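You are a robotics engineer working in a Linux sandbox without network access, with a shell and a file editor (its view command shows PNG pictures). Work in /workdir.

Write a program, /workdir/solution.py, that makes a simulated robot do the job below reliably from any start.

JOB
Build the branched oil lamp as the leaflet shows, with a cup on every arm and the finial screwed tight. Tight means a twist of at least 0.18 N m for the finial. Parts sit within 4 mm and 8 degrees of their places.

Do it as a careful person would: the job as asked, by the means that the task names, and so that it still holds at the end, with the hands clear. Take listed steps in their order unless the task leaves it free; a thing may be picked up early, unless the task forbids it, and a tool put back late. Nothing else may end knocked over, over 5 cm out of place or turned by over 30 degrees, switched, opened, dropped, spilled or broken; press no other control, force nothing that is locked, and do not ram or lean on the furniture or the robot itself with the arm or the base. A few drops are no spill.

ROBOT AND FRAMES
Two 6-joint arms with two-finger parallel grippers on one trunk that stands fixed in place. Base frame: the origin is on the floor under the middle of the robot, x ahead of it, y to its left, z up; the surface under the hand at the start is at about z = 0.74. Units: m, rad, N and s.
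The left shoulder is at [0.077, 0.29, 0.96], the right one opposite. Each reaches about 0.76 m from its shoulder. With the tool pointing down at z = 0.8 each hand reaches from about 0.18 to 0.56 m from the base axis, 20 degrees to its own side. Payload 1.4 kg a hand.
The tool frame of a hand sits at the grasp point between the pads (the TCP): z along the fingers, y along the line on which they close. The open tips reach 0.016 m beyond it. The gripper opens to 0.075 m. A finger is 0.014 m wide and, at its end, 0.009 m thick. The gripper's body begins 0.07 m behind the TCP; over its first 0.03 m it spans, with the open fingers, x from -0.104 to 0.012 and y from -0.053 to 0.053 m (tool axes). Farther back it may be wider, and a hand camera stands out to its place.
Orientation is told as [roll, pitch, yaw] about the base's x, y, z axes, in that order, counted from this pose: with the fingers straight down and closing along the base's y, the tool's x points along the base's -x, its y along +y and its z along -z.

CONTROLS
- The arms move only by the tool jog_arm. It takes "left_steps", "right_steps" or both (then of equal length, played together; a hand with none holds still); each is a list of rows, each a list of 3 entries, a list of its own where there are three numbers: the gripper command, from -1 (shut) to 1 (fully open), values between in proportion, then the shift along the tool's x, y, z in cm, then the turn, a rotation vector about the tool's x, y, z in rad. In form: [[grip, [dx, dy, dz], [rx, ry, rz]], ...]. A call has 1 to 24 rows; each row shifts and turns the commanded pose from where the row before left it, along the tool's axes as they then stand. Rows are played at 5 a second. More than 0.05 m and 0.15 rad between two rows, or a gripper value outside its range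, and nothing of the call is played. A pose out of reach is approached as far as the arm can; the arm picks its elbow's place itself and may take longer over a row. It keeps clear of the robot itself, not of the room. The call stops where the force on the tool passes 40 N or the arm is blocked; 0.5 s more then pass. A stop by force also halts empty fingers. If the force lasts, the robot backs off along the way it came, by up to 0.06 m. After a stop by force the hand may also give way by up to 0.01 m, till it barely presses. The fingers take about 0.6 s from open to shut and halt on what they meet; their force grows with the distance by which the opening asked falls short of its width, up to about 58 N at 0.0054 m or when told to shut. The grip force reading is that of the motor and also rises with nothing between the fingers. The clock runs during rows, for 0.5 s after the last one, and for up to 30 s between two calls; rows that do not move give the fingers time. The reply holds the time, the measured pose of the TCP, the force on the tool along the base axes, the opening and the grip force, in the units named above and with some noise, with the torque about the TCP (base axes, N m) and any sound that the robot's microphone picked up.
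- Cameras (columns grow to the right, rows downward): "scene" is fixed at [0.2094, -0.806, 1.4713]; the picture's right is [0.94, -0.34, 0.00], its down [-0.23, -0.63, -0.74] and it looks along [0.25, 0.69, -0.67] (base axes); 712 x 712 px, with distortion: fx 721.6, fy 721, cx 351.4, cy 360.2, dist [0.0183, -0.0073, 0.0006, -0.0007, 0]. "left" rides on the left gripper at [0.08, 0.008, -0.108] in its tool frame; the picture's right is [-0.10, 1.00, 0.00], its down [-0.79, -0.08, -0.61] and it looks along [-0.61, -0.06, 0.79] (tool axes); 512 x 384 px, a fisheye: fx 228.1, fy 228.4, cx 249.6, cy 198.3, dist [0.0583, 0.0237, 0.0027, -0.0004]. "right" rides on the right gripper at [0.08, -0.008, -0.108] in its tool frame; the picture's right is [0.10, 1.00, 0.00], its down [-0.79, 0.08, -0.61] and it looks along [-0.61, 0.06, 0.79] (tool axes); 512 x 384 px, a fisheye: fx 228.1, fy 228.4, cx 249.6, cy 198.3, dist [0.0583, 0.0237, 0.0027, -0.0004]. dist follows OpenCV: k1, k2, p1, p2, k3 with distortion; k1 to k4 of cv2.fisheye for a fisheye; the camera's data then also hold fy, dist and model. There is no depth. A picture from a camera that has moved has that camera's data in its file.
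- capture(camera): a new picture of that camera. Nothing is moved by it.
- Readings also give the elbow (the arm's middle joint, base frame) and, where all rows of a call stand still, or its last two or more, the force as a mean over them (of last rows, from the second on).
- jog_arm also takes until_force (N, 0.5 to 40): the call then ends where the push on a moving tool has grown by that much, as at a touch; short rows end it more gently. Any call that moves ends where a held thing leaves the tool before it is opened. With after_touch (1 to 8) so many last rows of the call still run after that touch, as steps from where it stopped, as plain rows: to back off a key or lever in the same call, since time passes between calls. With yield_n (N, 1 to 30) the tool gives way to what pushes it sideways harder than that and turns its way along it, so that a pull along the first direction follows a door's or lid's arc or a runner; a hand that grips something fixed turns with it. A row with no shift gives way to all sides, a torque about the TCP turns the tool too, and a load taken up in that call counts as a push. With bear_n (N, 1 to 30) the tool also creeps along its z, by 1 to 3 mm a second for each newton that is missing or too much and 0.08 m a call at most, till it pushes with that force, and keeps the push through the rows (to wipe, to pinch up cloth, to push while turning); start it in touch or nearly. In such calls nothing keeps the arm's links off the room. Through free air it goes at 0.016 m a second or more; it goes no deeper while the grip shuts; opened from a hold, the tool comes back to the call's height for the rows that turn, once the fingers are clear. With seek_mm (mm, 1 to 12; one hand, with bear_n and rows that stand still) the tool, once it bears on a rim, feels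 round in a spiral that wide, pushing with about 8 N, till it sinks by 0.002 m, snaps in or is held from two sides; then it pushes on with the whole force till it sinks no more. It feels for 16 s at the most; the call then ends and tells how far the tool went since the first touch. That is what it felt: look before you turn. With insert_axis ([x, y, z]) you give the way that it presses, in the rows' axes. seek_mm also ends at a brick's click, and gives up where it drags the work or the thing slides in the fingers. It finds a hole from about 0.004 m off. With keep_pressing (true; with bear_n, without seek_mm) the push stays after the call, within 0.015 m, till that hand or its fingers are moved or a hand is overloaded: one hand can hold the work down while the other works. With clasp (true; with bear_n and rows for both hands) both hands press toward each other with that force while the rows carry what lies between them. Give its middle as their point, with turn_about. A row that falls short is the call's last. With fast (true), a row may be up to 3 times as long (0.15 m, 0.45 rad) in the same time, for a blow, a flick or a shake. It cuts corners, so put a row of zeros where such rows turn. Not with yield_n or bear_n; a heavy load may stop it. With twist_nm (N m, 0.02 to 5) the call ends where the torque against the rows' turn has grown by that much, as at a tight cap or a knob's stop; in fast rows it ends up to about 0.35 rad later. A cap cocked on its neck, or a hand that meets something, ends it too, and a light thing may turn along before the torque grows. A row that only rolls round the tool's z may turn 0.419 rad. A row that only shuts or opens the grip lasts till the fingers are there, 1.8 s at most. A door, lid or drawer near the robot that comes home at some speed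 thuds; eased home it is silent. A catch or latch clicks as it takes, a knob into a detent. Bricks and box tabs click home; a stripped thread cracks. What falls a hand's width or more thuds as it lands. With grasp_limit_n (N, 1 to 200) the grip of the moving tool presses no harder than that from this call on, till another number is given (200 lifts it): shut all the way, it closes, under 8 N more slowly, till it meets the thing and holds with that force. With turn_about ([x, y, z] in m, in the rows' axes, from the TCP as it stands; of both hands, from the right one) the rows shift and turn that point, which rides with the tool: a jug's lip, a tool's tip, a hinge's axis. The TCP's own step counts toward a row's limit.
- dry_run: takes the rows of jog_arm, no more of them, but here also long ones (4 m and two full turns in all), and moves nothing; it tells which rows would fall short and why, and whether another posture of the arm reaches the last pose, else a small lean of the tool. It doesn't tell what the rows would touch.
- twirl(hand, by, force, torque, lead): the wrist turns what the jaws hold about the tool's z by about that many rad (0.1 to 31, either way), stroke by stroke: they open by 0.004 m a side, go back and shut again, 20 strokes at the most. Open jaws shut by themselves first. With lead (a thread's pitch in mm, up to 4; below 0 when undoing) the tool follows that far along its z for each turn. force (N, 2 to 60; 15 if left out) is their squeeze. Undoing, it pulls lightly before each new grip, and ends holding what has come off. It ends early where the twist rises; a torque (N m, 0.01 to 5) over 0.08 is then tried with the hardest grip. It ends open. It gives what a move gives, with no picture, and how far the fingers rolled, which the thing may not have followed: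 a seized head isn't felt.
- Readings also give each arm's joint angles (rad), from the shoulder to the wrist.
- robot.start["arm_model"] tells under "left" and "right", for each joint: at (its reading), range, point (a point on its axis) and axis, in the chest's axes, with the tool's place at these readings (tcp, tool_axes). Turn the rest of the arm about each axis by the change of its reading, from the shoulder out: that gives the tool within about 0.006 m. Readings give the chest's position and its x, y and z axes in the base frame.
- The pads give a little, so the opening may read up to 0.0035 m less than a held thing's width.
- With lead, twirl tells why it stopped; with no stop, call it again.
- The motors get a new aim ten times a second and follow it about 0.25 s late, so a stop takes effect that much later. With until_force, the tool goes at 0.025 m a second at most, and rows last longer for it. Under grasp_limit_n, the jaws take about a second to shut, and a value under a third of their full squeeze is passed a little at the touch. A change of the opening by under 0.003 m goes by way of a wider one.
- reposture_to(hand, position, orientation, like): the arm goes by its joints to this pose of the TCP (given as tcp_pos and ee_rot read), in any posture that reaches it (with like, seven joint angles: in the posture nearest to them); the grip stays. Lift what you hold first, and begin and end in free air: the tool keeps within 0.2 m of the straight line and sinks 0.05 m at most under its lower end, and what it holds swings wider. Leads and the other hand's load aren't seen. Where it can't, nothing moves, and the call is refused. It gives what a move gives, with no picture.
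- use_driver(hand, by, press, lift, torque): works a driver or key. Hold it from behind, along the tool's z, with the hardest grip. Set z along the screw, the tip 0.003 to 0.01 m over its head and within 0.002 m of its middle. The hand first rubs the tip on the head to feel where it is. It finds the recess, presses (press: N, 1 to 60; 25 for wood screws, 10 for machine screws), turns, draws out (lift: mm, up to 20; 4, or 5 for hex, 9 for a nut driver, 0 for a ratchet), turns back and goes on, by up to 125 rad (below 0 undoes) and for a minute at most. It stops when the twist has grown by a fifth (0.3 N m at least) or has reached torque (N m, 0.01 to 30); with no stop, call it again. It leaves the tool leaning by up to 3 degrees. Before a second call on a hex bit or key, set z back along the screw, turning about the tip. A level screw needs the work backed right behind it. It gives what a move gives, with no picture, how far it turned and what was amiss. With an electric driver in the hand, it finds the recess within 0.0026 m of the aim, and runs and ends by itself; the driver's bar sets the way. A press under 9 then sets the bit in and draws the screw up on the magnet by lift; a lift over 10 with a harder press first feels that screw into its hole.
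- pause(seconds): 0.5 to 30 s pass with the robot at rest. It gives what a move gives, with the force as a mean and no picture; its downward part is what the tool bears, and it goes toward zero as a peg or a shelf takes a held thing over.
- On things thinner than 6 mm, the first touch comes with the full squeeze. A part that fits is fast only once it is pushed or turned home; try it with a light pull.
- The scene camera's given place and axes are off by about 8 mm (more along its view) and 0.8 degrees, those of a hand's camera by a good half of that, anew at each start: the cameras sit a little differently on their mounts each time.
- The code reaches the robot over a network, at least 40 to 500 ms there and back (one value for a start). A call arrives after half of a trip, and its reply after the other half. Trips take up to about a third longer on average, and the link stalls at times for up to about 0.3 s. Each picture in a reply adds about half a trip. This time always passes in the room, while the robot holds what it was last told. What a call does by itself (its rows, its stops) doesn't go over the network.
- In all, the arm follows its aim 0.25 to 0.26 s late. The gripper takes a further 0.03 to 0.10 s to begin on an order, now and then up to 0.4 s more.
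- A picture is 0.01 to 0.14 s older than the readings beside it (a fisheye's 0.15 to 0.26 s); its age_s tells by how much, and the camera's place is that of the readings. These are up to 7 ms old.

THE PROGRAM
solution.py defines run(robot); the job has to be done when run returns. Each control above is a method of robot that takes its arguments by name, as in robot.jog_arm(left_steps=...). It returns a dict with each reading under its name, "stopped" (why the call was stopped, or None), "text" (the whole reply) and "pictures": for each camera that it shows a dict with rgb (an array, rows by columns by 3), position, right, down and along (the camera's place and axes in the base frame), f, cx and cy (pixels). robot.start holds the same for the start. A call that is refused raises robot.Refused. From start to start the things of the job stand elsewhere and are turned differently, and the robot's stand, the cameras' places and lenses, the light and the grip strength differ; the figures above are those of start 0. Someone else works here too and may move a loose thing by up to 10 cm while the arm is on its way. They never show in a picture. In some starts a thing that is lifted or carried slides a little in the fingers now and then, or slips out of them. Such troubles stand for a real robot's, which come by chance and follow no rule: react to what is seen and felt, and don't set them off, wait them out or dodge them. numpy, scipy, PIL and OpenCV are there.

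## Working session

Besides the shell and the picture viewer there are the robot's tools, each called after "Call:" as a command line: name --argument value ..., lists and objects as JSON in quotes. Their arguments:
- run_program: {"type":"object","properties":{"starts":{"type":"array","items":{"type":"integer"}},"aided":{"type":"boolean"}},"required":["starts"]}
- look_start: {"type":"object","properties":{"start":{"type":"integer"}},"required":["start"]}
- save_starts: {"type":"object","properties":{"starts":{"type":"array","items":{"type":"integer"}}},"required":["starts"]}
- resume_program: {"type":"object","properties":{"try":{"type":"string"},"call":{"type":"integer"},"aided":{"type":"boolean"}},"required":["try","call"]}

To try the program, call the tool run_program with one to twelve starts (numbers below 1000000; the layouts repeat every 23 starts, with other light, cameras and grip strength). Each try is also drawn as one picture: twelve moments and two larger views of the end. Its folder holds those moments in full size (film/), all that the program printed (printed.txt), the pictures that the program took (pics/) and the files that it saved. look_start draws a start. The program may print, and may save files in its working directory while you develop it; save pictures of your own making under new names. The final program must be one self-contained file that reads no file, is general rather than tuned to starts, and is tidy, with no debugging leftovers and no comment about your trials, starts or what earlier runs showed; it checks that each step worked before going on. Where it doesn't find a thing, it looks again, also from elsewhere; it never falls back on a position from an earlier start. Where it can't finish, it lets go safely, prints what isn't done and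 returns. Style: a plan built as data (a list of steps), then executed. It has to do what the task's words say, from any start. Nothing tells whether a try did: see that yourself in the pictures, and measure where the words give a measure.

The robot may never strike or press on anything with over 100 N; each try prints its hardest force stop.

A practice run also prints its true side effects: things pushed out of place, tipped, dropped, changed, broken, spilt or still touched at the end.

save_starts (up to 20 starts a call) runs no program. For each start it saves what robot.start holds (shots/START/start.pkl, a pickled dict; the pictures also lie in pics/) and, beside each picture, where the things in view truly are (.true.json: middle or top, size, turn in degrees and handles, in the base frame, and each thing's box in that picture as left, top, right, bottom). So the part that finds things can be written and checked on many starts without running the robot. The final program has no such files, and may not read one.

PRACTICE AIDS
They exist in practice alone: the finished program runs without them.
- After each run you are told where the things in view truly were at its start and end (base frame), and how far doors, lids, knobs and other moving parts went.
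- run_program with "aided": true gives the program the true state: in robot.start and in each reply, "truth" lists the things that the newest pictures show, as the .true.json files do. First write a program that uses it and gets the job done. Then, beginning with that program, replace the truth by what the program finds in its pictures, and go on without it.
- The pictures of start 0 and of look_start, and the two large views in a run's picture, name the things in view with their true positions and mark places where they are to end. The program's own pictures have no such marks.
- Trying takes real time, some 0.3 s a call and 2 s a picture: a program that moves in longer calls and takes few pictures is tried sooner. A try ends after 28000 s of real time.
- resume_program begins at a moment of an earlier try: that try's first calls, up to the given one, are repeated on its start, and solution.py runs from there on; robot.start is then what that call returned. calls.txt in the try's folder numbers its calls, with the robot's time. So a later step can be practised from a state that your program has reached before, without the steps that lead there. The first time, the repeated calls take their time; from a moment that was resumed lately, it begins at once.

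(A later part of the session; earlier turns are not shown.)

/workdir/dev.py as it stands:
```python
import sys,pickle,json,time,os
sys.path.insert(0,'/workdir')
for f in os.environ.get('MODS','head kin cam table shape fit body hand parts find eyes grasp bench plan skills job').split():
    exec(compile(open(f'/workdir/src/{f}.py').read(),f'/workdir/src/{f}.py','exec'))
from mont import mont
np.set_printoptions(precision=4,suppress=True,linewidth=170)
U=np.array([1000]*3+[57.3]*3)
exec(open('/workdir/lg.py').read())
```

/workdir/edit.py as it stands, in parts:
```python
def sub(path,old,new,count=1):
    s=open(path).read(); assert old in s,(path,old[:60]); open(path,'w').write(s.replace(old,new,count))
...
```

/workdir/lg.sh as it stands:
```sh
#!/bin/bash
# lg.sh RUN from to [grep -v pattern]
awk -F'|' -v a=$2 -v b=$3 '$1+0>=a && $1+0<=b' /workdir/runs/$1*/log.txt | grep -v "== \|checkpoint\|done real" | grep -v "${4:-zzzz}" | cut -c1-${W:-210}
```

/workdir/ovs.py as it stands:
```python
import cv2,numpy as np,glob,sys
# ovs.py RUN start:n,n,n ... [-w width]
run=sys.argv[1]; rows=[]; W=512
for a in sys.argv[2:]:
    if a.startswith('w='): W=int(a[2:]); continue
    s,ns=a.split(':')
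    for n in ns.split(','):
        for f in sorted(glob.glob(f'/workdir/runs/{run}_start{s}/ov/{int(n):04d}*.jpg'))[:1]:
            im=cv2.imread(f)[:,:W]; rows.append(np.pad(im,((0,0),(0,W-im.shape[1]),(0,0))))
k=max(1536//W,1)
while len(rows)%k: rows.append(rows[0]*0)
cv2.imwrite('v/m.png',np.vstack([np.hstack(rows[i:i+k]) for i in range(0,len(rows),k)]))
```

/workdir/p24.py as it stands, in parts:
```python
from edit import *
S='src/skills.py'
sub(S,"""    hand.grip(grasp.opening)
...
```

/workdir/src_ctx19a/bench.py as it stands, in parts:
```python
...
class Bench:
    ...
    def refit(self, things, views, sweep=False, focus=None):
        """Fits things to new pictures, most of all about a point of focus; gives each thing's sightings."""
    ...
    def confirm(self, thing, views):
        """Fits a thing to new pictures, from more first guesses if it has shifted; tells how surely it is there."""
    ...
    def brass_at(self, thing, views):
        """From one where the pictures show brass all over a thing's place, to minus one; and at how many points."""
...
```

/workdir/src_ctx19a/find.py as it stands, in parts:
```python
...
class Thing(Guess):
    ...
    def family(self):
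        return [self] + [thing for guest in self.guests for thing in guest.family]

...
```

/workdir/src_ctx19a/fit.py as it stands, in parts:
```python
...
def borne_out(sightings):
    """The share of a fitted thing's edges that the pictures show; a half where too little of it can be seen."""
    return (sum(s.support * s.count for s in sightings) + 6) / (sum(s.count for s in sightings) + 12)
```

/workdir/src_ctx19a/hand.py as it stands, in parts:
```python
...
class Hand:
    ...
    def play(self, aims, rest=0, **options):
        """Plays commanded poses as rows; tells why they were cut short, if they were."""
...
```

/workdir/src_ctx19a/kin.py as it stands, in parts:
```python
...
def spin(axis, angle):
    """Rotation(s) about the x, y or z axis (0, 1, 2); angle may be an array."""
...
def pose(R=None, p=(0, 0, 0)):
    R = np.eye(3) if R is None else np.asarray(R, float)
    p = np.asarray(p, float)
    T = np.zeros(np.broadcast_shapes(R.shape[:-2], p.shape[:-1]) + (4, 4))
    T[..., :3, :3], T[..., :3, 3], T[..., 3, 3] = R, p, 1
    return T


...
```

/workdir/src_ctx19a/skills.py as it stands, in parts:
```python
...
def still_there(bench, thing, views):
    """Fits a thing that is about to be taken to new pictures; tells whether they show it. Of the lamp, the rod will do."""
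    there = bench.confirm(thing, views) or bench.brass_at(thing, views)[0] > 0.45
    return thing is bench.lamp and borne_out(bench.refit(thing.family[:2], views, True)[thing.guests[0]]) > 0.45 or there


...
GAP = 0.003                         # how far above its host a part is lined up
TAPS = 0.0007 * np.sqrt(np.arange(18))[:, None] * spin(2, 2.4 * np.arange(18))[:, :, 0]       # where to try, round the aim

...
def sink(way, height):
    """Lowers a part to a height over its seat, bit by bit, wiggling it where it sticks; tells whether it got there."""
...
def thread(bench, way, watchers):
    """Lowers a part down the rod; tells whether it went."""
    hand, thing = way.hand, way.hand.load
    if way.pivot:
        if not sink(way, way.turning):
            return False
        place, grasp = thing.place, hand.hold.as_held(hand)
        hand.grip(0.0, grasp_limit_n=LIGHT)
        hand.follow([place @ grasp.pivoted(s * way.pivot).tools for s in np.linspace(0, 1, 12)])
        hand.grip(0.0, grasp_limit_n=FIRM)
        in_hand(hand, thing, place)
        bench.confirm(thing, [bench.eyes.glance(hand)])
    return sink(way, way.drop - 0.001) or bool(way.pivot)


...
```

```bash
cd /workdir; grep -a -n "STOP" runs/032_start1*/log.txt | grep -av "torque grew" | cut -c1-160; W=200 ./lg.sh 032_start141 52 175 "plan_\|settle" | cut -c1-210 | head -70
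```

```text
runs/032_start138/log.txt:54:103|252    STOP jog_arm stopped in row 22 (left hand): the arm was blocked; the commanded pose
runs/032_start138/log.txt:56:104|255    STOP jog_arm stopped in row 9 (left hand): the arm was blocked; the commanded pose 
runs/032_start138/log.txt:77:138|347    STOP jog_arm stopped in row 8 (left hand): the arm was blocked; the commanded pose 
runs/032_start138/log.txt:80:140|353    STOP jog_arm stopped in row 8 (left hand): the arm was blocked; the commanded pose 
runs/032_start139/log.txt:73:123|288    STOP jog_arm stopped in row 16 (left hand): the arm was blocked; the commanded pose
runs/032_start141/log.txt:872:884|2110    STOP jog_arm stopped in row 4 (right hand): the force on the tool passed its limit 
runs/032_start143/log.txt:326:398|856    STOP jog_arm stopped in row 9 (left hand): the held thing left the tool; the comman
runs/032_start144/log.txt:74:132|327    STOP jog_arm stopped in row 8 (left hand): the arm was blocked; the commanded pose 
runs/032_start144/log.txt:77:134|332    STOP jog_arm stopped in row 8 (left hand): the arm was blocked; the commanded pose 
runs/032_start144/log.txt:79:135|335    STOP jog_arm stopped in row 8 (left hand): the arm was blocked; the commanded pose 
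runs/032_start145/log.txt:18:66|146    STOP jog_arm stopped in row 10 (left hand): the arm was blocked; the commanded pose
runs/032_start145/log.txt:20:67|150    STOP jog_arm stopped in row 11 (left hand): the arm was blocked; the commanded pose
runs/032_start145/log.txt:23:69|154    STOP jog_arm stopped in row 6 (left hand): the arm was blocked; the commanded pose 
55|115   fit foot [-1.  -0.  -0.   0.1 -0.   0. ] l=0.81 s=0.90/120,0.90/142 | rod [-1.1 -0.5 -0.   0.2 -0.1  0. ] l=-0.04 s=0.24/326,0.22/326 loc [1, 1]
55|115  search 24 found [('straight hub', [598.0, -478.0, 749.0], 0.95), ('cross hub', [463.0, -577.0, 749.0], 0.91), ('cup', [474.0, 47.0, 754.0], 0.89)] missing {}
55|115  > slide left grasp pinch [ 0.  0. 50.] z [-0.88  0.   -0.48] d 7.1
60|131   fit foot [0.1 0.1 0.  0.  0.  0. ] l=0.26 s=0.44/264 loc [1]
60|131   fit foot [-1.5 -0.9 -0.   0.  -0.   0.1] l=0.25 s=0.40/265 | rod [-2.  -1.1 -0.   0.1 -0.1  0.1] l=0.02 s=0.42/148 loc [1]
62|136   fit foot [-0.   0.1 -0.  -0.   0.  -0. ] l=0.17 s=0.39/254 loc [0]
62|136   fit foot [-0.6  0.2  0.   0.  -0.   0. ] l=0.17 s=0.33/254 | rod [-0.7  0.1  0.   0.  -0.1  0. ] l=0.01 s=0.40/103 loc [0]
63|139    glide [0.7 0.  0.7] F [ 2. -1. -1.] w 18.8
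63|139 PRINT place the foot: the foot is not where it was
77|178   fit foot [-0.2  0.1 -0.1 -0.   0.   0. ] l=0.78 s=0.97/119,0.97/120 | rod [-0.1  0.3 -0.1 -0.1  0.   0. ] l=-0.05 s=0.49/327,0.20/326 loc [1, 1]
77|178  search 5 found [('foot', [391.0, -126.0, 752.0], 0.67), ('rod', [390.0, -127.0, 860.0], 0.0)] missing {}
77|178  search 5 found [] missing {}
77|178  > slide left grasp pinch [ 0.  0. 50.] z [-0.89  0.   -0.46] d 6.3
81|190   fit foot [ 0.1  0.2  0.   0.  -0.   0. ] l=0.25 s=0.44/262 loc [1]
81|190   fit foot [-1.3 -0.8  0.   0.  -0.   0.1] l=0.24 s=0.38/263 | rod [-1.6 -0.9  0.   0.  -0.1  0.1] l=0.01 s=0.42/148 loc [1]
83|195   fit foot [-0.  0. -0. -0. -0. -0.] l=0.17 s=0.38/254 loc [0]
83|195   fit foot [-0.3  0.3 -0.1 -0.  -0.1 -0. ] l=0.16 s=0.34/254 | rod [-0.4  0.3 -0.1 -0.  -0.1 -0. ] l=0.01 s=0.44/106 loc [0]
84|198    glide [-0.5 -0.   0.4] F [ 1. -1. -2.] w 25.0
84|198 PRINT place the foot: the foot is not where it was
99|235   fit foot [-0.5  0.2  0.  -0.  -0.   0.1] l=0.80 s=0.97/180,0.86/155 | rod [-0.7  0.3  0.1 -0.1 -0.1  0.1] l=-0.05 s=0.49/211,0.19/184 loc [1, 1]
99|235  search 5 found [('foot', [390.0, -126.0, 752.0], 0.67), ('rod', [389.0, -126.0, 860.0], 0.0)] missing {}
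99|235  search 5 found [] missing {}
99|235  > slide right grasp pinch [ 0.  0. 50.] z [ 0.78  0.   -0.63] d 3.1
103|249   fit foot [-0.1 -0.1 -0.  -0.  -0.   0. ] l=0.63 s=0.82/104 loc [1]
103|249   fit foot [ 0.4  0.2 -0.  -0.   0.1  0.1] l=0.62 s=0.79/104 | rod [ 1.1  0.4 -0.  -0.1  0.3  0.1] l=0.01 s=0.48/147 loc [1]
105|254   fit foot [-0.2  0.3 -0.1 -0.   0.  -0. ] l=0.43 s=0.77/90 loc [1]
105|254   fit foot [ 0.2 -0.3 -0.  -0.   0.1  0. ] l=0.41 s=0.72/90 | rod [ 0.5 -0.3 -0.  -0.   0.2  0. ] l=-0.05 s=0.47/135 loc [1]
107|259   width 10.6 of 9.0
108|262   slid [-0.02  6.41 -5.1  -1.71  0.23  0.6 ] [  0.8  -3.4 -10.7] 0.0108
109|264   slid [ 3.15  7.24 -0.79 -1.47  0.77  0.52] [  0.5   4.9 -11.4] 0.0107
110|265    glide [-0.4 -0.2 -2.9] F [-5.  1. -1.] w 10.7
112|271    glide [0.8 0.2 0.2] F [ 1.  0. -1.] w 19.1
115|278    glide [ 0.   0.2 -0.5] F [0. 0. 0.] w 19.8
118|286    glide [-0.1  0.2 -0.9] F [-0. -0. -1.] w 20.1
119|287   felt [-1.81 -1.32 -1.56] [11.2  9.6 10.7] 27.5 [-0.09  0.   -0.06]
120|288    glide [ 0.   0.  -0.1] F [-1. -0. -1.] w 10.7
122|291    glide [1.9 0.  2.3] F [-3.  0.  0.] w 18.0
126|301   fit foot [-0.1 -1.6  0.3  0.  -0.   0. ] l=0.02 s=0.04/150,0.05/82 | rod [-0.2 -1.7  0.5  0.  -0.   0.1] l=-0.00 s=0.10/271,0.16/223 loc [1, 1]
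126|301  > slide left grasp pinch [ 0.  0. 50.] z [-0.86  0.   -0.51] d 8.7
131|316   fit foot [-4.6 -5.4 -0.  -0.  -0.   0.1] l=0.02 s=0.02/239 | rod [-4.6 -5.4 -0.  -0.  -0.   0.1] l=0.03 s=0.26/119 loc [1]
132|318    glide [ 1.3  0.4 -0.1] F [-1.  4. -1.] w 25.0
132|318 PRINT place the foot: the foot is not where it was
146|357   fit foot [-0.6 -0.2  0.1 -0.  -0.  -0.1] l=0.71 s=0.90/118,0.87/201 | rod [-0.7 -0.1  0.1 -0.  -0.  -0.1] l=-0.01 s=0.44/238,0.64/188 loc [1, 1]
146|357  search 5 found [('foot', [406.0, -153.0, 752.0], 0.67), ('rod', [405.0, -153.0, 861.0], 0.0)] missing {}
146|357  search 5 found [] missing {}
146|357  > slide left grasp pinch [ 0.  0. 50.] z [-0.89  0.   -0.46] d 8.8
150|367   fit foot [ 0.4  0.2 -0.   0.  -0.   0. ] l=0.28 s=0.45/262 loc [1]
150|367   fit foot [-0.  -0.3 -0.  -0.  -0.  -0.1] l=0.27 s=0.43/265 | rod [-0.  -0.3 -0.  -0.1  0.  -0.1] l=-0.02 s=0.82/148 loc [1]
152|372   fit foot [-0.1  0.1 -0.  -0.  -0.   0. ] l=0.14 s=0.51/255 loc [0]
152|372   fit foot [-0.  -0.1  0.  -0.   0.   0.2] l=0.14 s=0.50/255 | rod [ 0.   0.1  0.  -0.1  0.   0.2] l=-0.02 s=1.00/107 loc [0]
156|385   width 8.5 of 9.0
157|388   slid [-4.21 -3.47  1.55  0.46 -0.86 -0.98] [  3.9  -6.3 -13.4] 0.0078
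158|390    glide [-0.5  1.2 -2.1] F [ 2. -2. -1.] w 7.8
159|391    glide [ 0.3  0.1 -0.1] F [-0. -1.  1.] w 7.8
161|393    glide [ 0.4 -1.4  0.4] F [ 2. -1. -2.] w 15.8
167|408   fit foot [-3.3  1.5 -0.  -0.   0.   0.1] l=0.69 s=0.81/126,0.97/59 | rod [-3.4  1.6 -0.  -0.  -0.   0.1] l=-0.11 s=0.54/326,0.59/296 loc [1, 1]
167|408  > pick right dish[ 574. -306.  751.] grasp pinch [ 0.  0. 16.] z [ 0.24  0.14 -0.96] d 11.2
171|417   fit dish [-0. -0.  0. -0.  0.  0.] l=0.83 s=0.85/355 loc [1]
175|430   fit dish [ 0.  0. -0. -0.  0. -0.] l=0.89 s=0.88/353 loc [1]
```

```bash
cd /workdir; cat src/hand.py
```

```text
# ---------------------------------------------------------------- moving a hand

class Trouble(Exception):
    """A step did not work out."""


class Slip(Trouble):
    """A part has slipped out of the fingers."""

    def __init__(self, thing):
        super().__init__(f'the {thing.kind} slipped out of the fingers')
        self.thing = thing


class Hand:
    """One arm with its gripper and camera: its readings, its command, and its ways of moving."""
    OPEN = 0.075
    LEVER = np.array([0.4, 0.45, 0.35, 0.28, 0.2, 0.12])      # how far the hand moves for a turn of each joint
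    FRICTION = np.radians([0.14, 0.45, -0.35, 0.32, 0.14, -0.17])     # how far each joint may stick off its aim
    STIFFNESS = np.array([80, 80, 80, 10, 10, 10])                    # N m per rad
    SHAKE = np.r_[np.linspace(2, 0.4, 14) * (-1) ** np.arange(14), 0]     # a dying shake brings the joints to their aims

    def __init__(self, robot, side):
        self.robot, self.side, self.linkage = robot, side, Linkage(side)
        self.offset, self.opening, self.guests, self.hold, self.other = np.eye(4), self.OPEN, [], None, None
        self.lens, self.view, self.rng = Lens(robot.start['pictures'][side]), None, np.random.default_rng(0)
        self.sure, self.mishaps, self.reply, self.contact, self.bias = True, 0, robot.start, np.zeros(3), np.zeros(6)
        self.note(robot.start)
        self.command = self.reading

    def note(self, reply):
        turn = Rotation.from_euler('xyz', reply[self.side + '_ee_rot']).as_matrix()
        self.reading = pose(turn @ DOWN, reply[self.side + '_tcp_pos'])
        self.q, self.width = inverse(self.side, self.reading)[0], reply[self.side + '_width']
        self.force = np.array(reply.get(self.side + '_mean force', reply[self.side + '_contact_force']), float)
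        self.torque = np.array(reply[self.side + '_torque'], float)

    def call(self, control, **arguments):
        self.reply = getattr(self.robot, control)(**arguments)
        self.note(self.reply)
        self.other.note(self.reply)

    @property
    def tool(self):
        """Where the tool truly is."""
        return self.offset @ self.linkage.tool(self.q)

    def joints(self, tool):
        return self.linkage.joints(inv(self.offset) @ tool)

    def rough_joints(self, tool):
        """Joint angles without the small bends, and their room: quick for many poses."""
        q, room = inverse(self.side, inv(self.linkage.base(self.linkage.numbers)) @ tool)
        q = q - self.linkage.numbers[:6]
        return q, np.minimum(room, np.minimum(q - Q_LOW, Q_HIGH - q).min(-1))

    def solids(self, q=None, width=None, seen=False):
        """The solids of the gripper, and then those of the limbs."""
        frames = [self.offset @ f for f in self.linkage.frames(self.q if q is None else q)]
        return (gripper(self.side, frames[5], self.width if width is None else width, seen)
                + [(shape, frames[k]) for k, shape in LIMBS])

    @property
    def place(self):
        """Where the camera truly is."""
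        return self.tool @ self.linkage.mount

    @property
    def chain(self):
        return [(self.view, False)]

    def trust(self, view):
        """Corrects the hand's place by that of its newest picture."""
        self.offset = view.at @ inv(self.linkage.tool(view.q) @ self.linkage.mount)

    @property
    def load(self):
        return self.guests[0] if self.guests else None

    @property
    def weight(self):
        return sum(WEIGHTS[thing.kind] for load in self.guests for thing in load.family)

    @property
    def grasp(self):
        """The tool's pose on what it holds."""
        return inv(self.linkage.mount @ self.load.at)

    def bulk(self, q=None, width=None):
        """The solids of the arm and of what it holds."""
        solids, back = self.solids(q, width), inv(self.tool)
        return solids + [(thing.shape, solids[0][1] @ back @ thing.place) for load in self.guests for thing in load.family]

    def room(self, obstacles, q, enough=Obstacles.AMPLE, least=-0.004):
        return np.minimum(obstacles.room(self.bulk(q), enough, least), self.off_trunk(q, self.width, enough, least))

    def off_trunk(self, q, width, enough, least):
        """How much nearer to the trunk the robot would let the gripper come."""
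        return KEEP_OUT.room(gripper(self.side, forward(self.side, q), width), enough, least)

    def play(self, aims, rest=0, **options):
        """Plays commanded poses as rows; tells why they were cut short, if they were."""
        aims = list(aims) + [aims[-1] if len(aims) else self.command] * rest
        grip = float(np.clip(2 * self.opening / self.OPEN - 1, -1, 1))
        for first in range(0, len(aims), 24):
            batch = [self.command] + aims[first:first + 24]
            moves = [untwist(inv(a) @ b) for a, b in zip(batch, batch[1:])]
            rows = [[grip, (100 * m[:3]).tolist(), m[3:].tolist()] for m in moves]
            self.call('jog_arm', **{self.side + '_steps': rows}, **options)
            stop = self.reply['stopped'] or ('out of reach' in self.reply['text'] and 'out of reach')
            self.command = self.reading if stop else batch[-1]
            if stop and self.load and 'left the tool' in stop:
                raise Slip(self.load)
            if stop:
                return stop
        return None

    def braced(self, q):
        """What to ask of the soft joints, so that they come to these angles under the load and the contact that is meant."""
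        rates = (forward(self.side, q + 1e-6 * np.eye(6)) - forward(self.side, q))[:, :3, 3] / 1e-6
        q = q + self.bias - rates @ (self.contact - self.weight * EZ) / self.STIFFNESS
        return np.clip(q, Q_LOW + (0.01, 0.01, 0.35, 0.01, 0.01, 0.01), Q_HIGH - 0.01)

    def aims(self, corners):
        """Commanded poses along straight lines between joint angles, in steps that a row allows."""
        aims, last, corners = [], self.command, [self.braced(q) for q in corners]
        for a, b in zip([inverse(self.side, self.command)[0]] + list(corners), corners):
            n = 1
            while True:
                leg = forward(self.side, a + np.linspace(0, 1, n + 1)[1:, None] * (b - a))
                worst = max(max(d / 0.04, t / 0.14) for d, t in map(gap, [last] + list(leg), leg))
                if worst <= 1:
                    break
                n = max(n + 1, int(n * worst))
            aims, last = aims + list(leg), leg[-1]
        return aims

    def route(self, goal, obstacles, slope=0.2, margin=0.012):
        """Joint angles, one after the other, that lead freely to the goal; None if there are none.

        From either end of the way, the room has to grow by this slope till there is the full margin."""
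        rng, ends = self.rng, np.array([self.q, goal])
        tools, slack = forward(self.side, ends), np.minimum(self.room(obstacles, ends) - 0.002, margin)
        away = [moved(T, d) for T in tools for d in (0.05 * EZ, 0.12 * EZ, 0.2 * EZ, -0.05 * T[:3, 2], -0.12 * T[:3, 2])]
        lifted, reach = inverse(self.side, np.array(away))
        drawn = ends[rng.integers(0, 2, 90)] + rng.normal(0, 0.3, (90, 6)) * (1, 0.6, 0.6, 1, 1, 1) - (0, 0.2, 0.2, 0, 0, 0)
        nodes = np.clip(np.vstack([lifted[reach > -0.4], drawn]), Q_LOW + 0.15, Q_HIGH - 0.15)
        nodes[:, 2] = np.maximum(nodes[:, 2], 0.6)
        nodes = np.vstack([ends, nodes])
        cost = np.linalg.norm((nodes[:, None] - nodes) * self.LEVER, axis=-1) + 0.03
        checked = set()
        for attempt in range(150):
            if attempt == 1:
                cramped = 2 + np.nonzero(self.room(obstacles, nodes[2:], margin) < margin)[0]
                cost[cramped], cost[:, cramped] = 0, 0
            before, path = dijkstra(cost, indices=0, return_predecessors=True)[1], [1]
            while path[0] > 0:
                path.insert(0, before[path[0]])
            if path[0] < 0:
                return None
            for a, b in zip(path, path[1:]):
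                if (a, b) not in checked:
                    s = steps(cost[a, b], 0.012)
                    q = nodes[a] + s[:, None] * (nodes[b] - nodes[a])
                    need = (slack + slope * np.linalg.norm((q[:, None] - ends) * self.LEVER, axis=-1) - 0.003).min(1)
                    if (self.room(obstacles, q, margin) < np.minimum(need, margin)).any():
                        cost[a, b] = cost[b, a] = 0
                        break
                    checked.add((a, b))
            else:
                return nodes[path[1:]]
        return None

    def follow(self, tools, shake=False, **options):
        """Leads the tool along true poses, making up for the joints' friction."""
        path, room = self.joints(np.array(tools))
        if room.min() < -0.25:
            return 'out of reach'
        corners, way = [], np.zeros(6)
        for last, q in zip([self.q] + list(path), path):
            way = np.clip(way + (q - last) / 0.002, -1, 1)
            corners.append(q + np.abs(self.FRICTION) * way)
        if shake:
            corners[-1:] = path[-1] + np.outer(self.SHAKE, self.FRICTION)
        return self.play(self.aims(corners), 1, **options)

    def glide(self, tool, pace=0.015, **options):
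        """Moves the tool straight to a true pose."""
        start = self.tool
        distance, angle = gap(start, tool)
        n = max(pieces(distance, pace), pieces(angle, 0.1))
        return self.follow([between(start, tool, s) for s in np.arange(1, n + 1) / n], **options)

    def settle(self, tool, within=0.0012):
        """Glides through free air to a pose, and corrects till the readings agree."""
        bias, pushed = self.bias, np.zeros(3)
        for _ in range(4):
            stop = self.glide(tool, shake=True)
            (distance, angle), short = gap(self.tool, tool), (tool - self.tool)[:3, 3]
            if stop or distance > 0.015 or short @ pushed > 0.0067 ** 2:
                self.bias = bias
                raise Trouble(f'the {self.side} hand was held up')
            gain = np.clip(distance / 0.005, 0.45, 0.85)
            self.bias, pushed = self.bias + gain * (self.joints(tool)[0] - self.q), pushed + gain * short
            if distance < within and angle < 10 * within:
                break

    def travel(self, goal, obstacles, shake=False):
        """Goes through free air to these joint angles; tells whether it got there. If held up, it backs off."""
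        self.offset, self.bias, self.contact = np.eye(4), np.zeros(6), np.zeros(3)
        for slope in (0.5, 0.3, 0.2, 0.2):
            route = self.route(goal, obstacles, slope)
            if route is None:
                continue
            way = np.sign(goal - np.vstack([self.q, route])[-2])
            end = goal + np.outer(self.SHAKE, self.FRICTION) if shake else [goal + 0.8 * way * np.abs(self.FRICTION)]
            trail = [self.command] + self.aims([q for q in route for _ in range(2)] + list(end))
            if not self.play(trail[1:], 1) and gap(self.reading, forward(self.side, goal))[0] < 0.015:
                if shake and not self.load:
                    self.command = between(self.command, self.reading, 0.3)
                return True
            came = np.argmin([np.dot(gap(self.reading, aim), (1, 0.2)) for aim in trail[:-len(end)]])
            back = inverse(self.side, np.array(trail[:max(came, 1)][:-4:-1]))[0]
            self.play(self.aims([*back, *(back[-1] + np.outer(self.SHAKE, self.FRICTION))]), 1)
            self.command = forward(self.side, self.braced(self.q))      # after a stop, only the readings tell the command
        return False

    def grip(self, opening, **options):
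        self.opening = min(opening, self.OPEN)
        return self.play([], 2, **options)
```

```bash
cd /workdir; W=200 ./lg.sh 032_start141 855 905 "plan_" | cut -c1-190 | head -50; sed -n 884,886p runs/032_start141/calls.txt | cut -c1-200; python3 ovs.py 032 w=768 141:60,62,126,131,167
```

```text
857|2046   fit tall baluster [ 1.1 -0.6 -3.  -0.2  0.5 -0.1] l=0.75 s=0.78/106,0.86/66,0.83/34 | rod [-0.1 -0.4  0.1  0.  -0.   0.1] l=-0.07 s=0.20/135,0.47/207,0.67/175 loc [0, 0, 0]
857|2046   off [ 0.89  0.27 -0.28 -0.53  0.11 -0.12]
858|2050    settle [ 0.4 -0.1  0.4]
859|2052   tap [0. 0.] [ 0.37 -0.54 -5.19]
860|2054    glide [-0.2 -0.1  0.6] F [ 2.  2. -0.] w 22.7
861|2056    glide [ 0.4 -0.6  1.2] F [ 1.  1. -0.] w 22.7
862|2058    glide [-0.3  0.1 -0.6] F [1. 0. 1.] w 22.7
863|2059    glide [ 0.3 -0.8 -0.5] F [3. 3. 2.] w 22.7
864|2061    glide [-0.3  0.5 -0.5] F [ 0. -1.  0.] w 22.7
865|2063    glide [ 0.5 -0.2 -0.5] F [ 1. -0. -1.] w 22.7
866|2067    glide [ 0.1  0.3 -0. ] F [ 1.  1. -1.] w 22.7
866|2067   end [-0.17  0.22 -1.03 -0.02 -0.01  0.02]
867|2068    glide [-1.3 -1.3 -1.5] F [ 1.  0. -1.] w 22.7
869|2070    glide [-0.5 -1.5  0.9] F [ 0.  1. -1.] w 31.8
871|2070   fit tall baluster [ 0.1  0.  -0.2  0.   0.1  0.2] l=0.52 s=0.53/111,0.71/70 loc [0, 0]
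871|2070   sits [ 0.02 -0.05 -1.67 -0.17  0.21  0.88]
871|2070  > pick right straight hub[ 598. -478.  749.] grasp pinch [ 0.  0. 10.] z [ 0.61  0.   -0.79] d 11.3
875|2082   fit straight hub [ 0.  -0.1 -0.  -0.  -0.  -0. ] l=0.88 s=0.92/142 loc [1]
877|2090    settle [ 1.3 -1.3  1.1] [0.  0.3 0.4]
878|2090   fit straight hub [ 0.1 -0.5 -0.1  0.  -0.  -0. ] l=0.72 s=0.94/140 loc [1]
882|2106    settle [-1.4  0.3 -2.7] [-0.4 -0.  -2.7] [-1.2  0.4  0.2] [-0.6 -0.3  4.1]
883|2108   width 21.9 of 22.2
884|2110    STOP jog_arm stopped in row 4 (right hand): the force on the tool passed its limit 
884|2110    glide [-12.3   5.2 -12.3] F [10. -0. -2.] w 21.7
885|2110   fit straight hub [ 0.1 -0.5 -0.2 -0.2  0.3 -0. ] l=0.83 s=0.97/86 loc [0]
885|2110  > seat right straight hub pivot -0.00 drop 0.000 tilt 38
888|2119   fit straight hub [ 0.3  0.4 -0.2  0.  -0.2  0. ] l=0.54 s=0.78/88 loc [1]
892|2126   fit straight hub [-0.5 -2.   2.1  0.1  0.1 -0.1] l=0.58 s=0.78/87,0.60/71 | rod [ 0.2  1.3 -0.1 -0.   0.   0. ] l=-0.28 s=0.57/106,0.52/106 loc [0, 1]
892|2126   off [ 0.19 -0.97 24.26 -2.2  -1.28  0.11]
895|2138    settle [ 0.7  1.5 -2.7] [ 0.4  0.1 -1.2] [ 0.1 -0.1 -1. ]
900|2145   fit straight hub [-0.1 -0.4 -0.3 -0.5  0.9  0.1] l=0.65 s=0.79/77,0.70/87,0.44/69 | rod [ 0.3 -0.7 -0.   0.   0.  -0.1] l=-0.25 s=0.40/71,0.58/89,0.79/85 loc [0, 0, 0]
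900|2145   off [-0.06  0.13  1.81 -0.09  0.98  0.01]
901|2149    settle [-0.4  0.2  0.2]
902|2151   tap [0. 0.] [ 0.41  0.17 -1.96]
903|2153   tap [-0.52  0.47] [-0.02  1.35 -1.95]
904|2155   tap [ 0.09 -0.99] [ 0.43 -0.1  -1.66]
905|2157   tap [0.74 0.96] [ 4.58  3.97 -0.73]
884 2109.7 s jog_arm
885 2109.8 s capture
886 2115.4 s jog_arm
```

View /workdir/v/m.png

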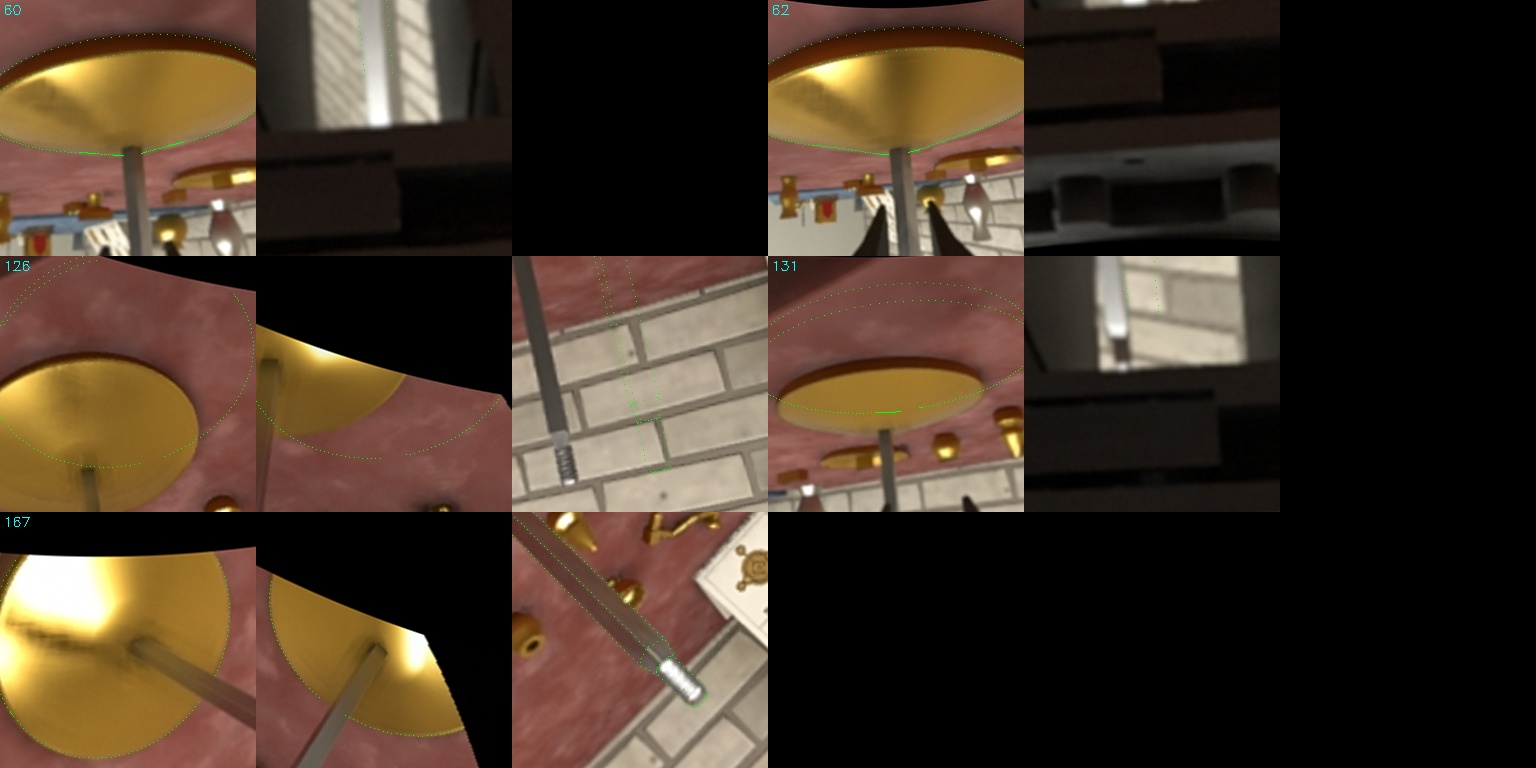

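```bash
cd /workdir; W=200 ./lg.sh 032_start139 305 345 "plan_" | cut -c1-170 | head -32; echo; W=200 ./lg.sh 032_start139 522 580 "plan_" | cut -c1-170 | head -40
```

```text
306|719    settle [ 0.4 -2.4 -2.5] [ 0.1 -0.6  0.3]
307|720    glide [ 2.1 -1.6  3.1] F [-1. -4.  5.] w 11.0
308|721    glide [ 0.1 -0.6  0.4] F [-0. -1.  1.] w 11.0
310|724    glide [ 0.7 -1.5 -0.7] F [ 1. -2. -4.] w 18.0
311|724   fit long arm [ 0.1 -0.1 -0.   0.   0.   0.1] l=0.78 s=0.72/184 loc [0]
311|724  > pick left long arm[407. 227. 768.] grasp pinch [ 0.  0. 12.] z [-0.78  0.   -0.63] d 11.9
315|734   fit long arm [0.  0.5 0.  0.  0.4 0. ] l=0.60 s=0.51/142 loc [0]
316|739    settle [ 0.2 -0.9  0.8]
317|739   fit long arm [-0.1 -0.2  0.   0.  -0.2 -0.2] l=0.22 s=0.45/74 loc [0]
319|749    settle [7.6 6.9 6.5] [6.1 0.2 5.9]
320|750    glide [ 1.  -0.   2.1] F [-2. -0.  0.] w 17.1
320|750 PRINT mount long arm 1 of 4: the left hand was held up
320|750  > pick left long arm[401. 224. 770.] grasp pinch [ 0.  0. 12.] z [-0.75  0.   -0.66] d 10.5
323|757   fit long arm [ 0.  -0.1 -0.   0.2 -0.8 -0.3] l=0.67 s=0.58/149 loc [1]
324|762    settle [ 0.1 -0.2 -0.2]
325|762   fit long arm [-0.   0.2  0.  -0.2 -0.1 -0.2] l=0.46 s=0.49/78 loc [0]
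327|771    settle [7.6 5.2 4.9] [5.9 0.6 4.7]
328|773    glide [ 0.6  0.3 -0.2] F [-4. -4. -0.] w 21.1
328|773 PRINT mount long arm 1 of 4: the left hand was held up
328|773  > pick left long arm[312. 377. 748.] grasp pinch [  0.  -0. -11.] z [ 0.   -1.   -0.07] d 13.1
332|796   fit long arm [ 0.  -0.   0.  -0.1  0.3  0.1] l=0.81 s=0.72/235 loc [1]
333|801    settle [ 0.4 -0.3 -0.8]
334|801   fit long arm [-0.   0.1 -0.1 -0.1 -0.2 -0.1] l=0.83 s=0.74/227 loc [1]
335|805    settle [ 0.4 -0.4  0.1]
336|807    glide [-0.6 -0.5  3.4] F [-1. -2.  7.] w 23.0
337|809   width 5.7 of 7.0
338|810    glide [ 1.  -0.2  0.7] F [ 0. -1. -2.] w 5.7
339|810   fit long arm [ 0.4  0.2 -0.7  0.1 -0.5 -0.3] l=0.82 s=0.70/189 loc [1]
339|810  > hand_over left grasp pinch [ 0.  0. 11.] z [-0.03  0.   -1.  ] d 9.6
341|817   fit long arm [-0.1 -0.   0.2  0.2 -0.  -0. ] l=0.72 s=0.61/189 loc [1]
345|831   fit long arm [-0.1  0.1  0.2 -0.   0.  -0. ] l=0.70 s=0.63/139,0.59/190 loc [1, 1]

522|1270    settle [ 0.1 -0.1 -0.8]
523|1270   fit long arm [-0.   0.   0.1  0.   0.1  0. ] l=0.65 s=0.39/77,0.68/191 loc [1, 1]
525|1279    settle [ 0.9 -0.8 -0.5] [-0.  -0.2 -0.5]
526|1281   width 11.1 of 11.2
528|1284    glide [-0.6  0.1 -0.7] F [ 0. -1. -1.] w 14.1
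530|1284   fit long arm [ 0.1 -0.2 -0.1  0.2  0.1  0.2] l=0.75 s=0.67/41,0.76/98 loc [1, 1]
531|1288  > seat right long arm pivot 0.00 drop 0.000 tilt 60
534|1300   fit long arm [ 0.2  0.  -0.2  0.  -0.2 -0.1] l=0.15 s=0.38/10 loc [1]
537|1306   fit long arm [-0.1 -2.5  0.9 -0.4  0.4 -0.2] l=0.18 s=0.53/10,0.55/10 | cross hub [ 1.7  1.3  0.3  0.  -0.3  1. ] l=0.38 s=0.61/145,0.50/125 loc [0, 1]
537|1306   off [ 1.04  1.5  40.83 -2.45  5.94 -0.82]
540|1319    settle [2.1 3.2 5.3] [2.4 1.8 4.3] [2.3 1.6 3.8]
541|1320    glide [-1.3  0.1  2.7] F [ 0. -1. -2.] w 11.0
541|1320 PRINT mount long arm 4 of 4: the right hand was held up
541|1320  > put_down right
544|1334   fit long arm [ 0.  -0.1 -0.1 -0.1 -0.1  0.1] l=0.18 s=0.80/10 loc [1]
546|1342    settle [-2.2 -0.2  0.3] [-0.6  0.6  0.3]
547|1344    glide [-3.  -0.4  1.9] F [-1.  1.  4.] w 11.0
548|1345    glide [-1.1 -0.4  0.1] F [3. 0. 0.] w 11.0
550|1348    glide [-0.2  0.5  1.1] F [ 5. -1. -4.] w 18.3
551|1348   fit long arm [ 0.1 -0.   0.   0.1 -0.1 -0.3] l=0.58 s=0.63/67 loc [1]
551|1348  > pick right long arm[ 296. -274.  793.] grasp pinch [ 0.  0. 12.] z [-0.84  0.   -0.54] d 10.0
556|1359    glide [-0.3 -0.   0.2] F [-1. -1.  0.] w 27.3
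556|1359 PRINT mount long arm 4 of 4: the long arm is not where it was
567|1382  search 5 found [('long arm', [369.0, -271.0, 756.0], 0.74)] missing {}
567|1382  > pick left long arm[ 369. -271.  756.] grasp pinch [  0.   1. -12.] z [-0.    0.61  0.79] d 5.0
572|1404   fit long arm [ 0.  -0.2 -0.1 -0.3 -0.1  0.2] l=0.81 s=0.77/220 loc [1]
574|1412    settle [-1.6 -0.  -1.2] [-0.2  0.1  0.3]
575|1412   fit long arm [ 0.  -0.1 -0.  -0.2  0.  -0.1] l=0.77 s=0.71/212 loc [1]
576|1417    settle [-0.5  0.7 -0.6]
577|1418   width 10.8 of 7.0
578|1420    glide [ 0.7  0.6 -0.1] F [ 0.  0. -2.] w 10.8
579|1420   fit long arm [-0.1 -0.1 -0.1 -0.6 -0.3  0.4] l=0.61 s=0.66/165 loc [1]
579|1420  > hand_over left grasp pinch [ 0.  0. 11.] z [-0.84  0.   -0.55] d 11.2
```

```bash
cd /workdir; sed -n 110,290p src/plan.py
```

```text
    def __init__(self, hand, thing, grasps, back=0.0):
        skin = apply(inv(thing.place), skin_of([member.solid for member in thing.family]))
        super().__init__(hand, drawn_back(grasps.tools, back), grasps.width + (SLACK - 0.002 if back else 0.002),
                         Obstacles((skin, 0), table=False))

    def room(self, index):
        room = self.obstacles.room(gripper(self.hand.side, self.tools[index], self.width[index]), 0.001, -0.006) + 0.0005
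        return np.where(room > 0, self.ENOUGH, self.LEAST + room)


def grasps_on(bench, thing, firm, count):
    """Grasps on a part where it lies. Those near a pinch that has led to a setback cost more.

    A part that has fallen over is best taken from the side of its top, so that it can be stood up again."""
    grasps = Grasps.drawn(thing.kind, bench.rng, firm, thing.place, count)
    grasps.cost += 1.5 * thing.fallen * np.maximum(grasps.tools[:, 2, 2] + 0.7, 0)
    for kind, pinch in bench.mishaps:
        grasps.cost += 0.4 * (kind == thing.kind) * (np.linalg.norm(grasps.pinch - pinch, axis=1) < 0.008)
    return grasps


def taking(bench, hand, thing, grasps, grace=0.0):
    """The stops of a hand that takes a part from where it is; with grace, it may come that much closer to things."""
    tools, obstacles = thing.place @ grasps.start, bench.obstacles().wider(-grace)
    return [Stop(hand, drawn_back(tools, back), grasps.opening, obstacles) for back in (0, STANDOFF, 0.025)] + [
        Snug(hand, thing, grasps), Stop(hand, moved(tools, 0.04 * EZ), grasps.width, bench.obstacles(thing.family))]


class Mount:
    """How parts get mounted: with which grasps, on which seats, and let go how far above them.

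    Once a part is on the rod, the hand may pivot about its pads, so that the rod passes the gripper's body."""
    PIVOT_HEIGHT = 0.16

    def __init__(self, hand, kind, grasps, hosts, seats, drop, pivot):
        self.hand, self.kind, self.grasps, self.hosts, self.seats = hand, kind, grasps, hosts, seats
        self.drop, self.pivot, self.cost = drop, pivot, grasps.cost + 25 * drop + 0.4 * (pivot != 0) + 0.3 * np.abs(pivot)

    def __getitem__(self, k):
        columns = self.hosts, self.seats, self.drop, self.pivot
        return Mount(self.hand, self.kind, self.grasps[k], *(np.asarray(column)[k] for column in columns))

    @classmethod
    def drawn(cls, bench, hand, kind, grasps):
        free = [(host, seat) for host, seat in free_seats(bench, kind) if handy(kind, host.place @ seat)]
        hosts, seats = map(np.array, zip(*free))
        rng, n, low = bench.rng, len(grasps), HEIGHTS.get(kind, 1) < 0.1
        which = rng.integers(0, len(seats), n)
        drop = low * np.maximum(rng.uniform(-0.03, 0.04, n), 0)
        lean = np.arctan2(-grasps.tools[:, 2, 0], -grasps.tools[:, 2, 2])
        pivot = low * (rng.random(n) < 0.7) * (lean - rng.uniform(0.98, 1.25, n))
        return cls(hand, kind, grasps, hosts[which], seats[which], drop, pivot)

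    @property
    def turning(self):
        """The height over its seat at which the hand pivots about the part."""
        return np.maximum(self.PIVOT_HEIGHT - HEIGHTS.get(self.kind, 1) - self.grasps.pinch[..., 2], self.drop)

    def aim(self, height, turn=np.eye(4)):
        """The tool's pose with the held part at a height over its seat."""
        return moved(self.hosts.place @ self.seats, height * EZ) @ turn @ self.hand.grasp

    @property
    def height(self):
        """How far the held part is above its seat."""
        return (self.hand.tool - self.aim(0))[2, 3]

    @property
    def mouth(self):
        """Where the part first meets its host."""
        return (self.hosts.place @ self.seats)[:3, 3] + lead(self.kind) * (self.kind not in HUBS) * EZ

    def path(self):
        """Points all over the arm and the part, wherever they go while it is mounted."""
        tools = [stop.tools[0] for stop in self[None].stops(self.hand.load, None) if type(stop) is Stop]
        return skin_of([solid for q in self.hand.joints(np.array(tools))[0] for solid in self.hand.bulk(q)])

    def stops(self, thing, obstacles):
        places = {host: host.place for host in set(self.hosts)}
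        seats = np.reshape([places[host] for host in self.hosts], (-1, 4, 4)) @ self.seats
        hand, grasps, after, turning = self.hand, self.grasps, self.grasps.pivoted(self.pivot), self.turning

        def stop(grasps, height, back=0.0, slack=0.0, turn=0.0):
            tools = drawn_back(moved(seats, np.multiply.outer(height, EZ)) @ pose(spin(2, -turn)) @ grasps.tools, back)
            return Stop(hand, tools, grasps.width + slack, obstacles)

        finial = self.kind == 'finial'
        stops = [stop(after, self.drop + 0.001 * finial, slack=SLACK), stop(grasps, lead(self.kind) + hover(self.kind))]
        if finial:
            stops += [stop(grasps, 0.003, slack=SLACK, turn=share * STROKE) for share in (1.1, 0.75, 0.5, 0.25)]
        else:
            stops += [stop(grasps, turning), stop(after, turning), stop(after, (turning + self.drop) / 2),
                      stop(after, self.drop, 0.02, SLACK), stop(after, self.drop, 0.045, SLACK)]
        if self.kind in HUBS:                       # the rod must not stand between the fingers
            stops.append(stop(after, self.drop, slack=-after.width))
        return stops + [Snug(hand, thing, after, back) for back in (0, 0.012, 0.024)]


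def plan_mounts(bench, hand, thing, grasps, grace, stops=(), wanted=10):
    """Ways to mount a part with some of these grasps, which also pass some more stops; the best first.

    Once the part is in the hand, the margin that was kept for errors of the grasp may be used up."""
    mounts = Mount.drawn(bench, hand, thing.kind, grasps)
    stops = mounts.stops(thing, bench.obstacles([thing])) + list(stops)
    index, mounts.cost = sift(mounts.cost, stops, wanted, grace=min(grace + 0.0025 * (thing.host is hand), 0.0045))
    return [(cost, mounts[k]) for k, cost in zip(index, mounts.cost)]


def plan_direct(bench, hand, thing, grace):
    """Ways for one hand to mount a part, after picking it up if it has not yet."""
    if thing.host is hand:
        return plan_mounts(bench, hand, thing, hand.hold.as_held(hand).repeated(4000), grace) if hand.hold.firm else []
    grasps = grasps_on(bench, thing, True, 40000)
    return plan_mounts(bench, hand, thing, grasps, grace, taking(bench, hand, thing, grasps))


class Laden(Stop):
    """A stop at which the part in the hand has to be clear of the obstacles too."""

    def __init__(self, hand, thing, places, grasps, obstacles):
        super().__init__(hand, places @ grasps.tools, grasps.width, obstacles)
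        self.places, self.shape = places, thing.shape

    def room(self, index):
        cargo = self.obstacles.room([(self.shape, self.places[index])], self.ENOUGH + 0.004, self.LEAST)
        return np.minimum(super().room(index), cargo - 0.004)


def any_grasps(bench, hand, thing, grace=0.0):
    """Grasps by which a part can be lifted, or the one by which it is held; and the stops on the way to them."""
    if thing.host is hand:
        return hand.hold.as_held(hand).repeated(1), []
    grasps = grasps_on(bench, thing, False, 80000)
    return grasps, taking(bench, hand, thing, grasps, grace)


def plan_pass(bench, giver, thing, grace):
    """A way to pass a part to the other hand, which can then mount it: the two grasps and the part's place in the air."""
    gives, stops = any_grasps(bench, giver, thing)
    if stops and not len(sift(gives.cost, stops, 1, 1500)[0]):
        return None
    mounts = plan_mounts(bench, giver.other, thing, Grasps.drawn(thing.kind, bench.rng, True), grace, wanted=5)
    for take in [way.grasps for _, way in mounts[:1] + mounts[1::4][:2 if stops else 8]]:
        bulk = [solid for back in (0, 0.015, 0.03, STANDOFF) for width in (take.width, take.opening)
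                for solid in gripper(giver.other.side, drawn_back(take.tools, back), width)]
        near = Obstacles((skin_of(bulk), 0.002 if stops else 0.0), table=False)
        apart = [Stop(giver, drawn_back(gives.tools, back), gives.width + SLACK, near) for back in (0, 0.015, 0.04)]
        for k in sift(gives.cost, apart[:1] + stops + apart[1:], 4, 1500)[0][:9:3]:
            place = meeting(bench, giver, thing, gives[k], take)
            if place is not None:
                return gives[k], take, place
    return None


def meeting(bench, giver, thing, give, take, n=100000):
    """The best place at which both hands can hold a part at once, and to which the taker finds its way, if there is one."""
    rng, taker, obstacles = bench.rng, giver.other, bench.obstacles([thing]).wider(0.012)
    R, middles = Rotation.random(n, rng).as_matrix(), rng.uniform((0.26, -0.12, 0.07), (0.54, 0.3, 0.3), (n, 3))
    places = pose(R, middles + TABLE * EZ - R @ thing.shape.middle)
    places = places[taker.rough_joints(places @ take.tools)[1] > 0.12]
    places = places[giver.rough_joints(places @ give.tools)[1] > 0.12]
    stops = [Stop(hand, drawn_back(places @ grasp.tools, back), np.full(len(places), grasp.opening), obstacles)
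             for hand, grasp, back in ((taker, take, 0), (giver, give, 0.05), (taker, take, STANDOFF))]
    stops.append(Laden(giver, thing, places, give.repeated(len(places)), obstacles))
    routes = 0
    for place in places[sift(3 * places[:, 2, 3], stops, 8, 600)[0]]:
        q = {hand: hand.joints(place @ grasp.tools)[0] for hand, grasp in ((giver, give), (taker, take))}
        limbs = {hand: Obstacles((skin_of(hand.solids(q[hand])), 0), table=False) for hand in q}
        if routes < 5 and all(limbs[hand.other].room(hand.solids(q[hand][None])[-len(LIMBS):])[0] > 0.02 for hand in q):
            routes, before = routes + 1, taker.joints(drawn_back(place @ take.tools, STANDOFF))[0]
            if taker.route(before, bench.obstacles([thing]) + limbs[giver].wider(0.008)) is not None:
                return place
    return None


# ---------------------------------------------------------------- making room

SWAY = 0.02 * EY                    # how far the lamp slides to and fro while it is turned
```

```bash
cd /workdir; export OMP_NUM_THREADS=1; python3 - <<'E'
from edit import *
sub('src/skills.py','''    return sink(way, way.drop - 0.001) or bool(way.pivot)
''','''    if not sink(way, way.drop - 0.001) and not way.pivot:
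        return False
    if way.kind in AHEAD:
        way.seats = way.seats @ pose(spin(2, AHEAD[way.kind]))
        sink(way, way.drop - 0.001)
    return True
''')
sub('src/skills.py','''    """Lowers a part down the rod; tells whether it went."""''','''    """Lowers a part down the rod; tells whether it went. A hub is left turned ahead, within its play."""''')
sub('src/skills.py','''TAPS = 0.0007''','''AHEAD = {'cross hub': 0.033, 'straight hub': 0.055}     # how far (rad) a hub is dragged back when the finial is tightened
TAPS = 0.0007''')
sub('src/skills.py','''    """Fits a thing that is about to be taken to new pictures; tells whether they show it. Of the lamp, the rod will do."""
    there = bench.confirm(thing, views) or bench.brass_at(thing, views)[0] > 0.45
    return thing is bench.lamp and borne_out(bench.refit(thing.family[:2], views, True)[thing.guests[0]]) > 0.45 or there
''','''    """Fits a thing that is about to be taken to new pictures; tells whether they show it. Of the lamp, less will do."""
    there = bench.confirm(thing, views) or bench.brass_at(thing, views)[0] > 0.45
    if thing is not bench.lamp:
        return there
    foot, rod = map(borne_out, bench.refit(thing.family[:2], views, True).values())
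    return there or rod > 0.45 or min(foot, rod) > 0.28
''')
E
(timeout 500 ./mockall.sh 26 27)
```

```text
(no output)
```

```bash
cd /workdir; cat v/mock.txt; tail -n 5 runs/mock/26.txt | cut -c1-200; tail -n 5 runs/mock/27.txt | cut -c1-200; ps aux | grep mock.py | head -3
```

```text
26 all calls 555 rows 6353 pics 279 cpu 80 {'slide': 1, 'pick': 21, 'tight': 9, 'hand_over': 5, 'put_down': 2}
554   sits [-0. -0.  0.  0.  0. -0.]
554   sits [ 0. -0.  0. -0.  0.  0.]
554   sits [-0.  0.  0.  0.  0. -0.]
554   sits [-0. -0.  0.  0.  0.  0.]
554   sits [-0.  0.  0.  0. -0.  0.]
547    plan_pass right short arm[0.36 0.06] cpu 0.4 
547    plan_stagings left short arm[0.41 0.07] cpu 0.8 49
547    plan_stagings right short arm[0.41 0.07] cpu 0.3 30
547    plan_direct left short arm[0.45 0.1 ] cpu 0.0 0
547    plan_direct right short arm[0.45 0.1 ] cpu 0.0 0
agent    12293  0.0  0.0   4320  2676 ?        S    05:59   0:00 grep mock.py
```

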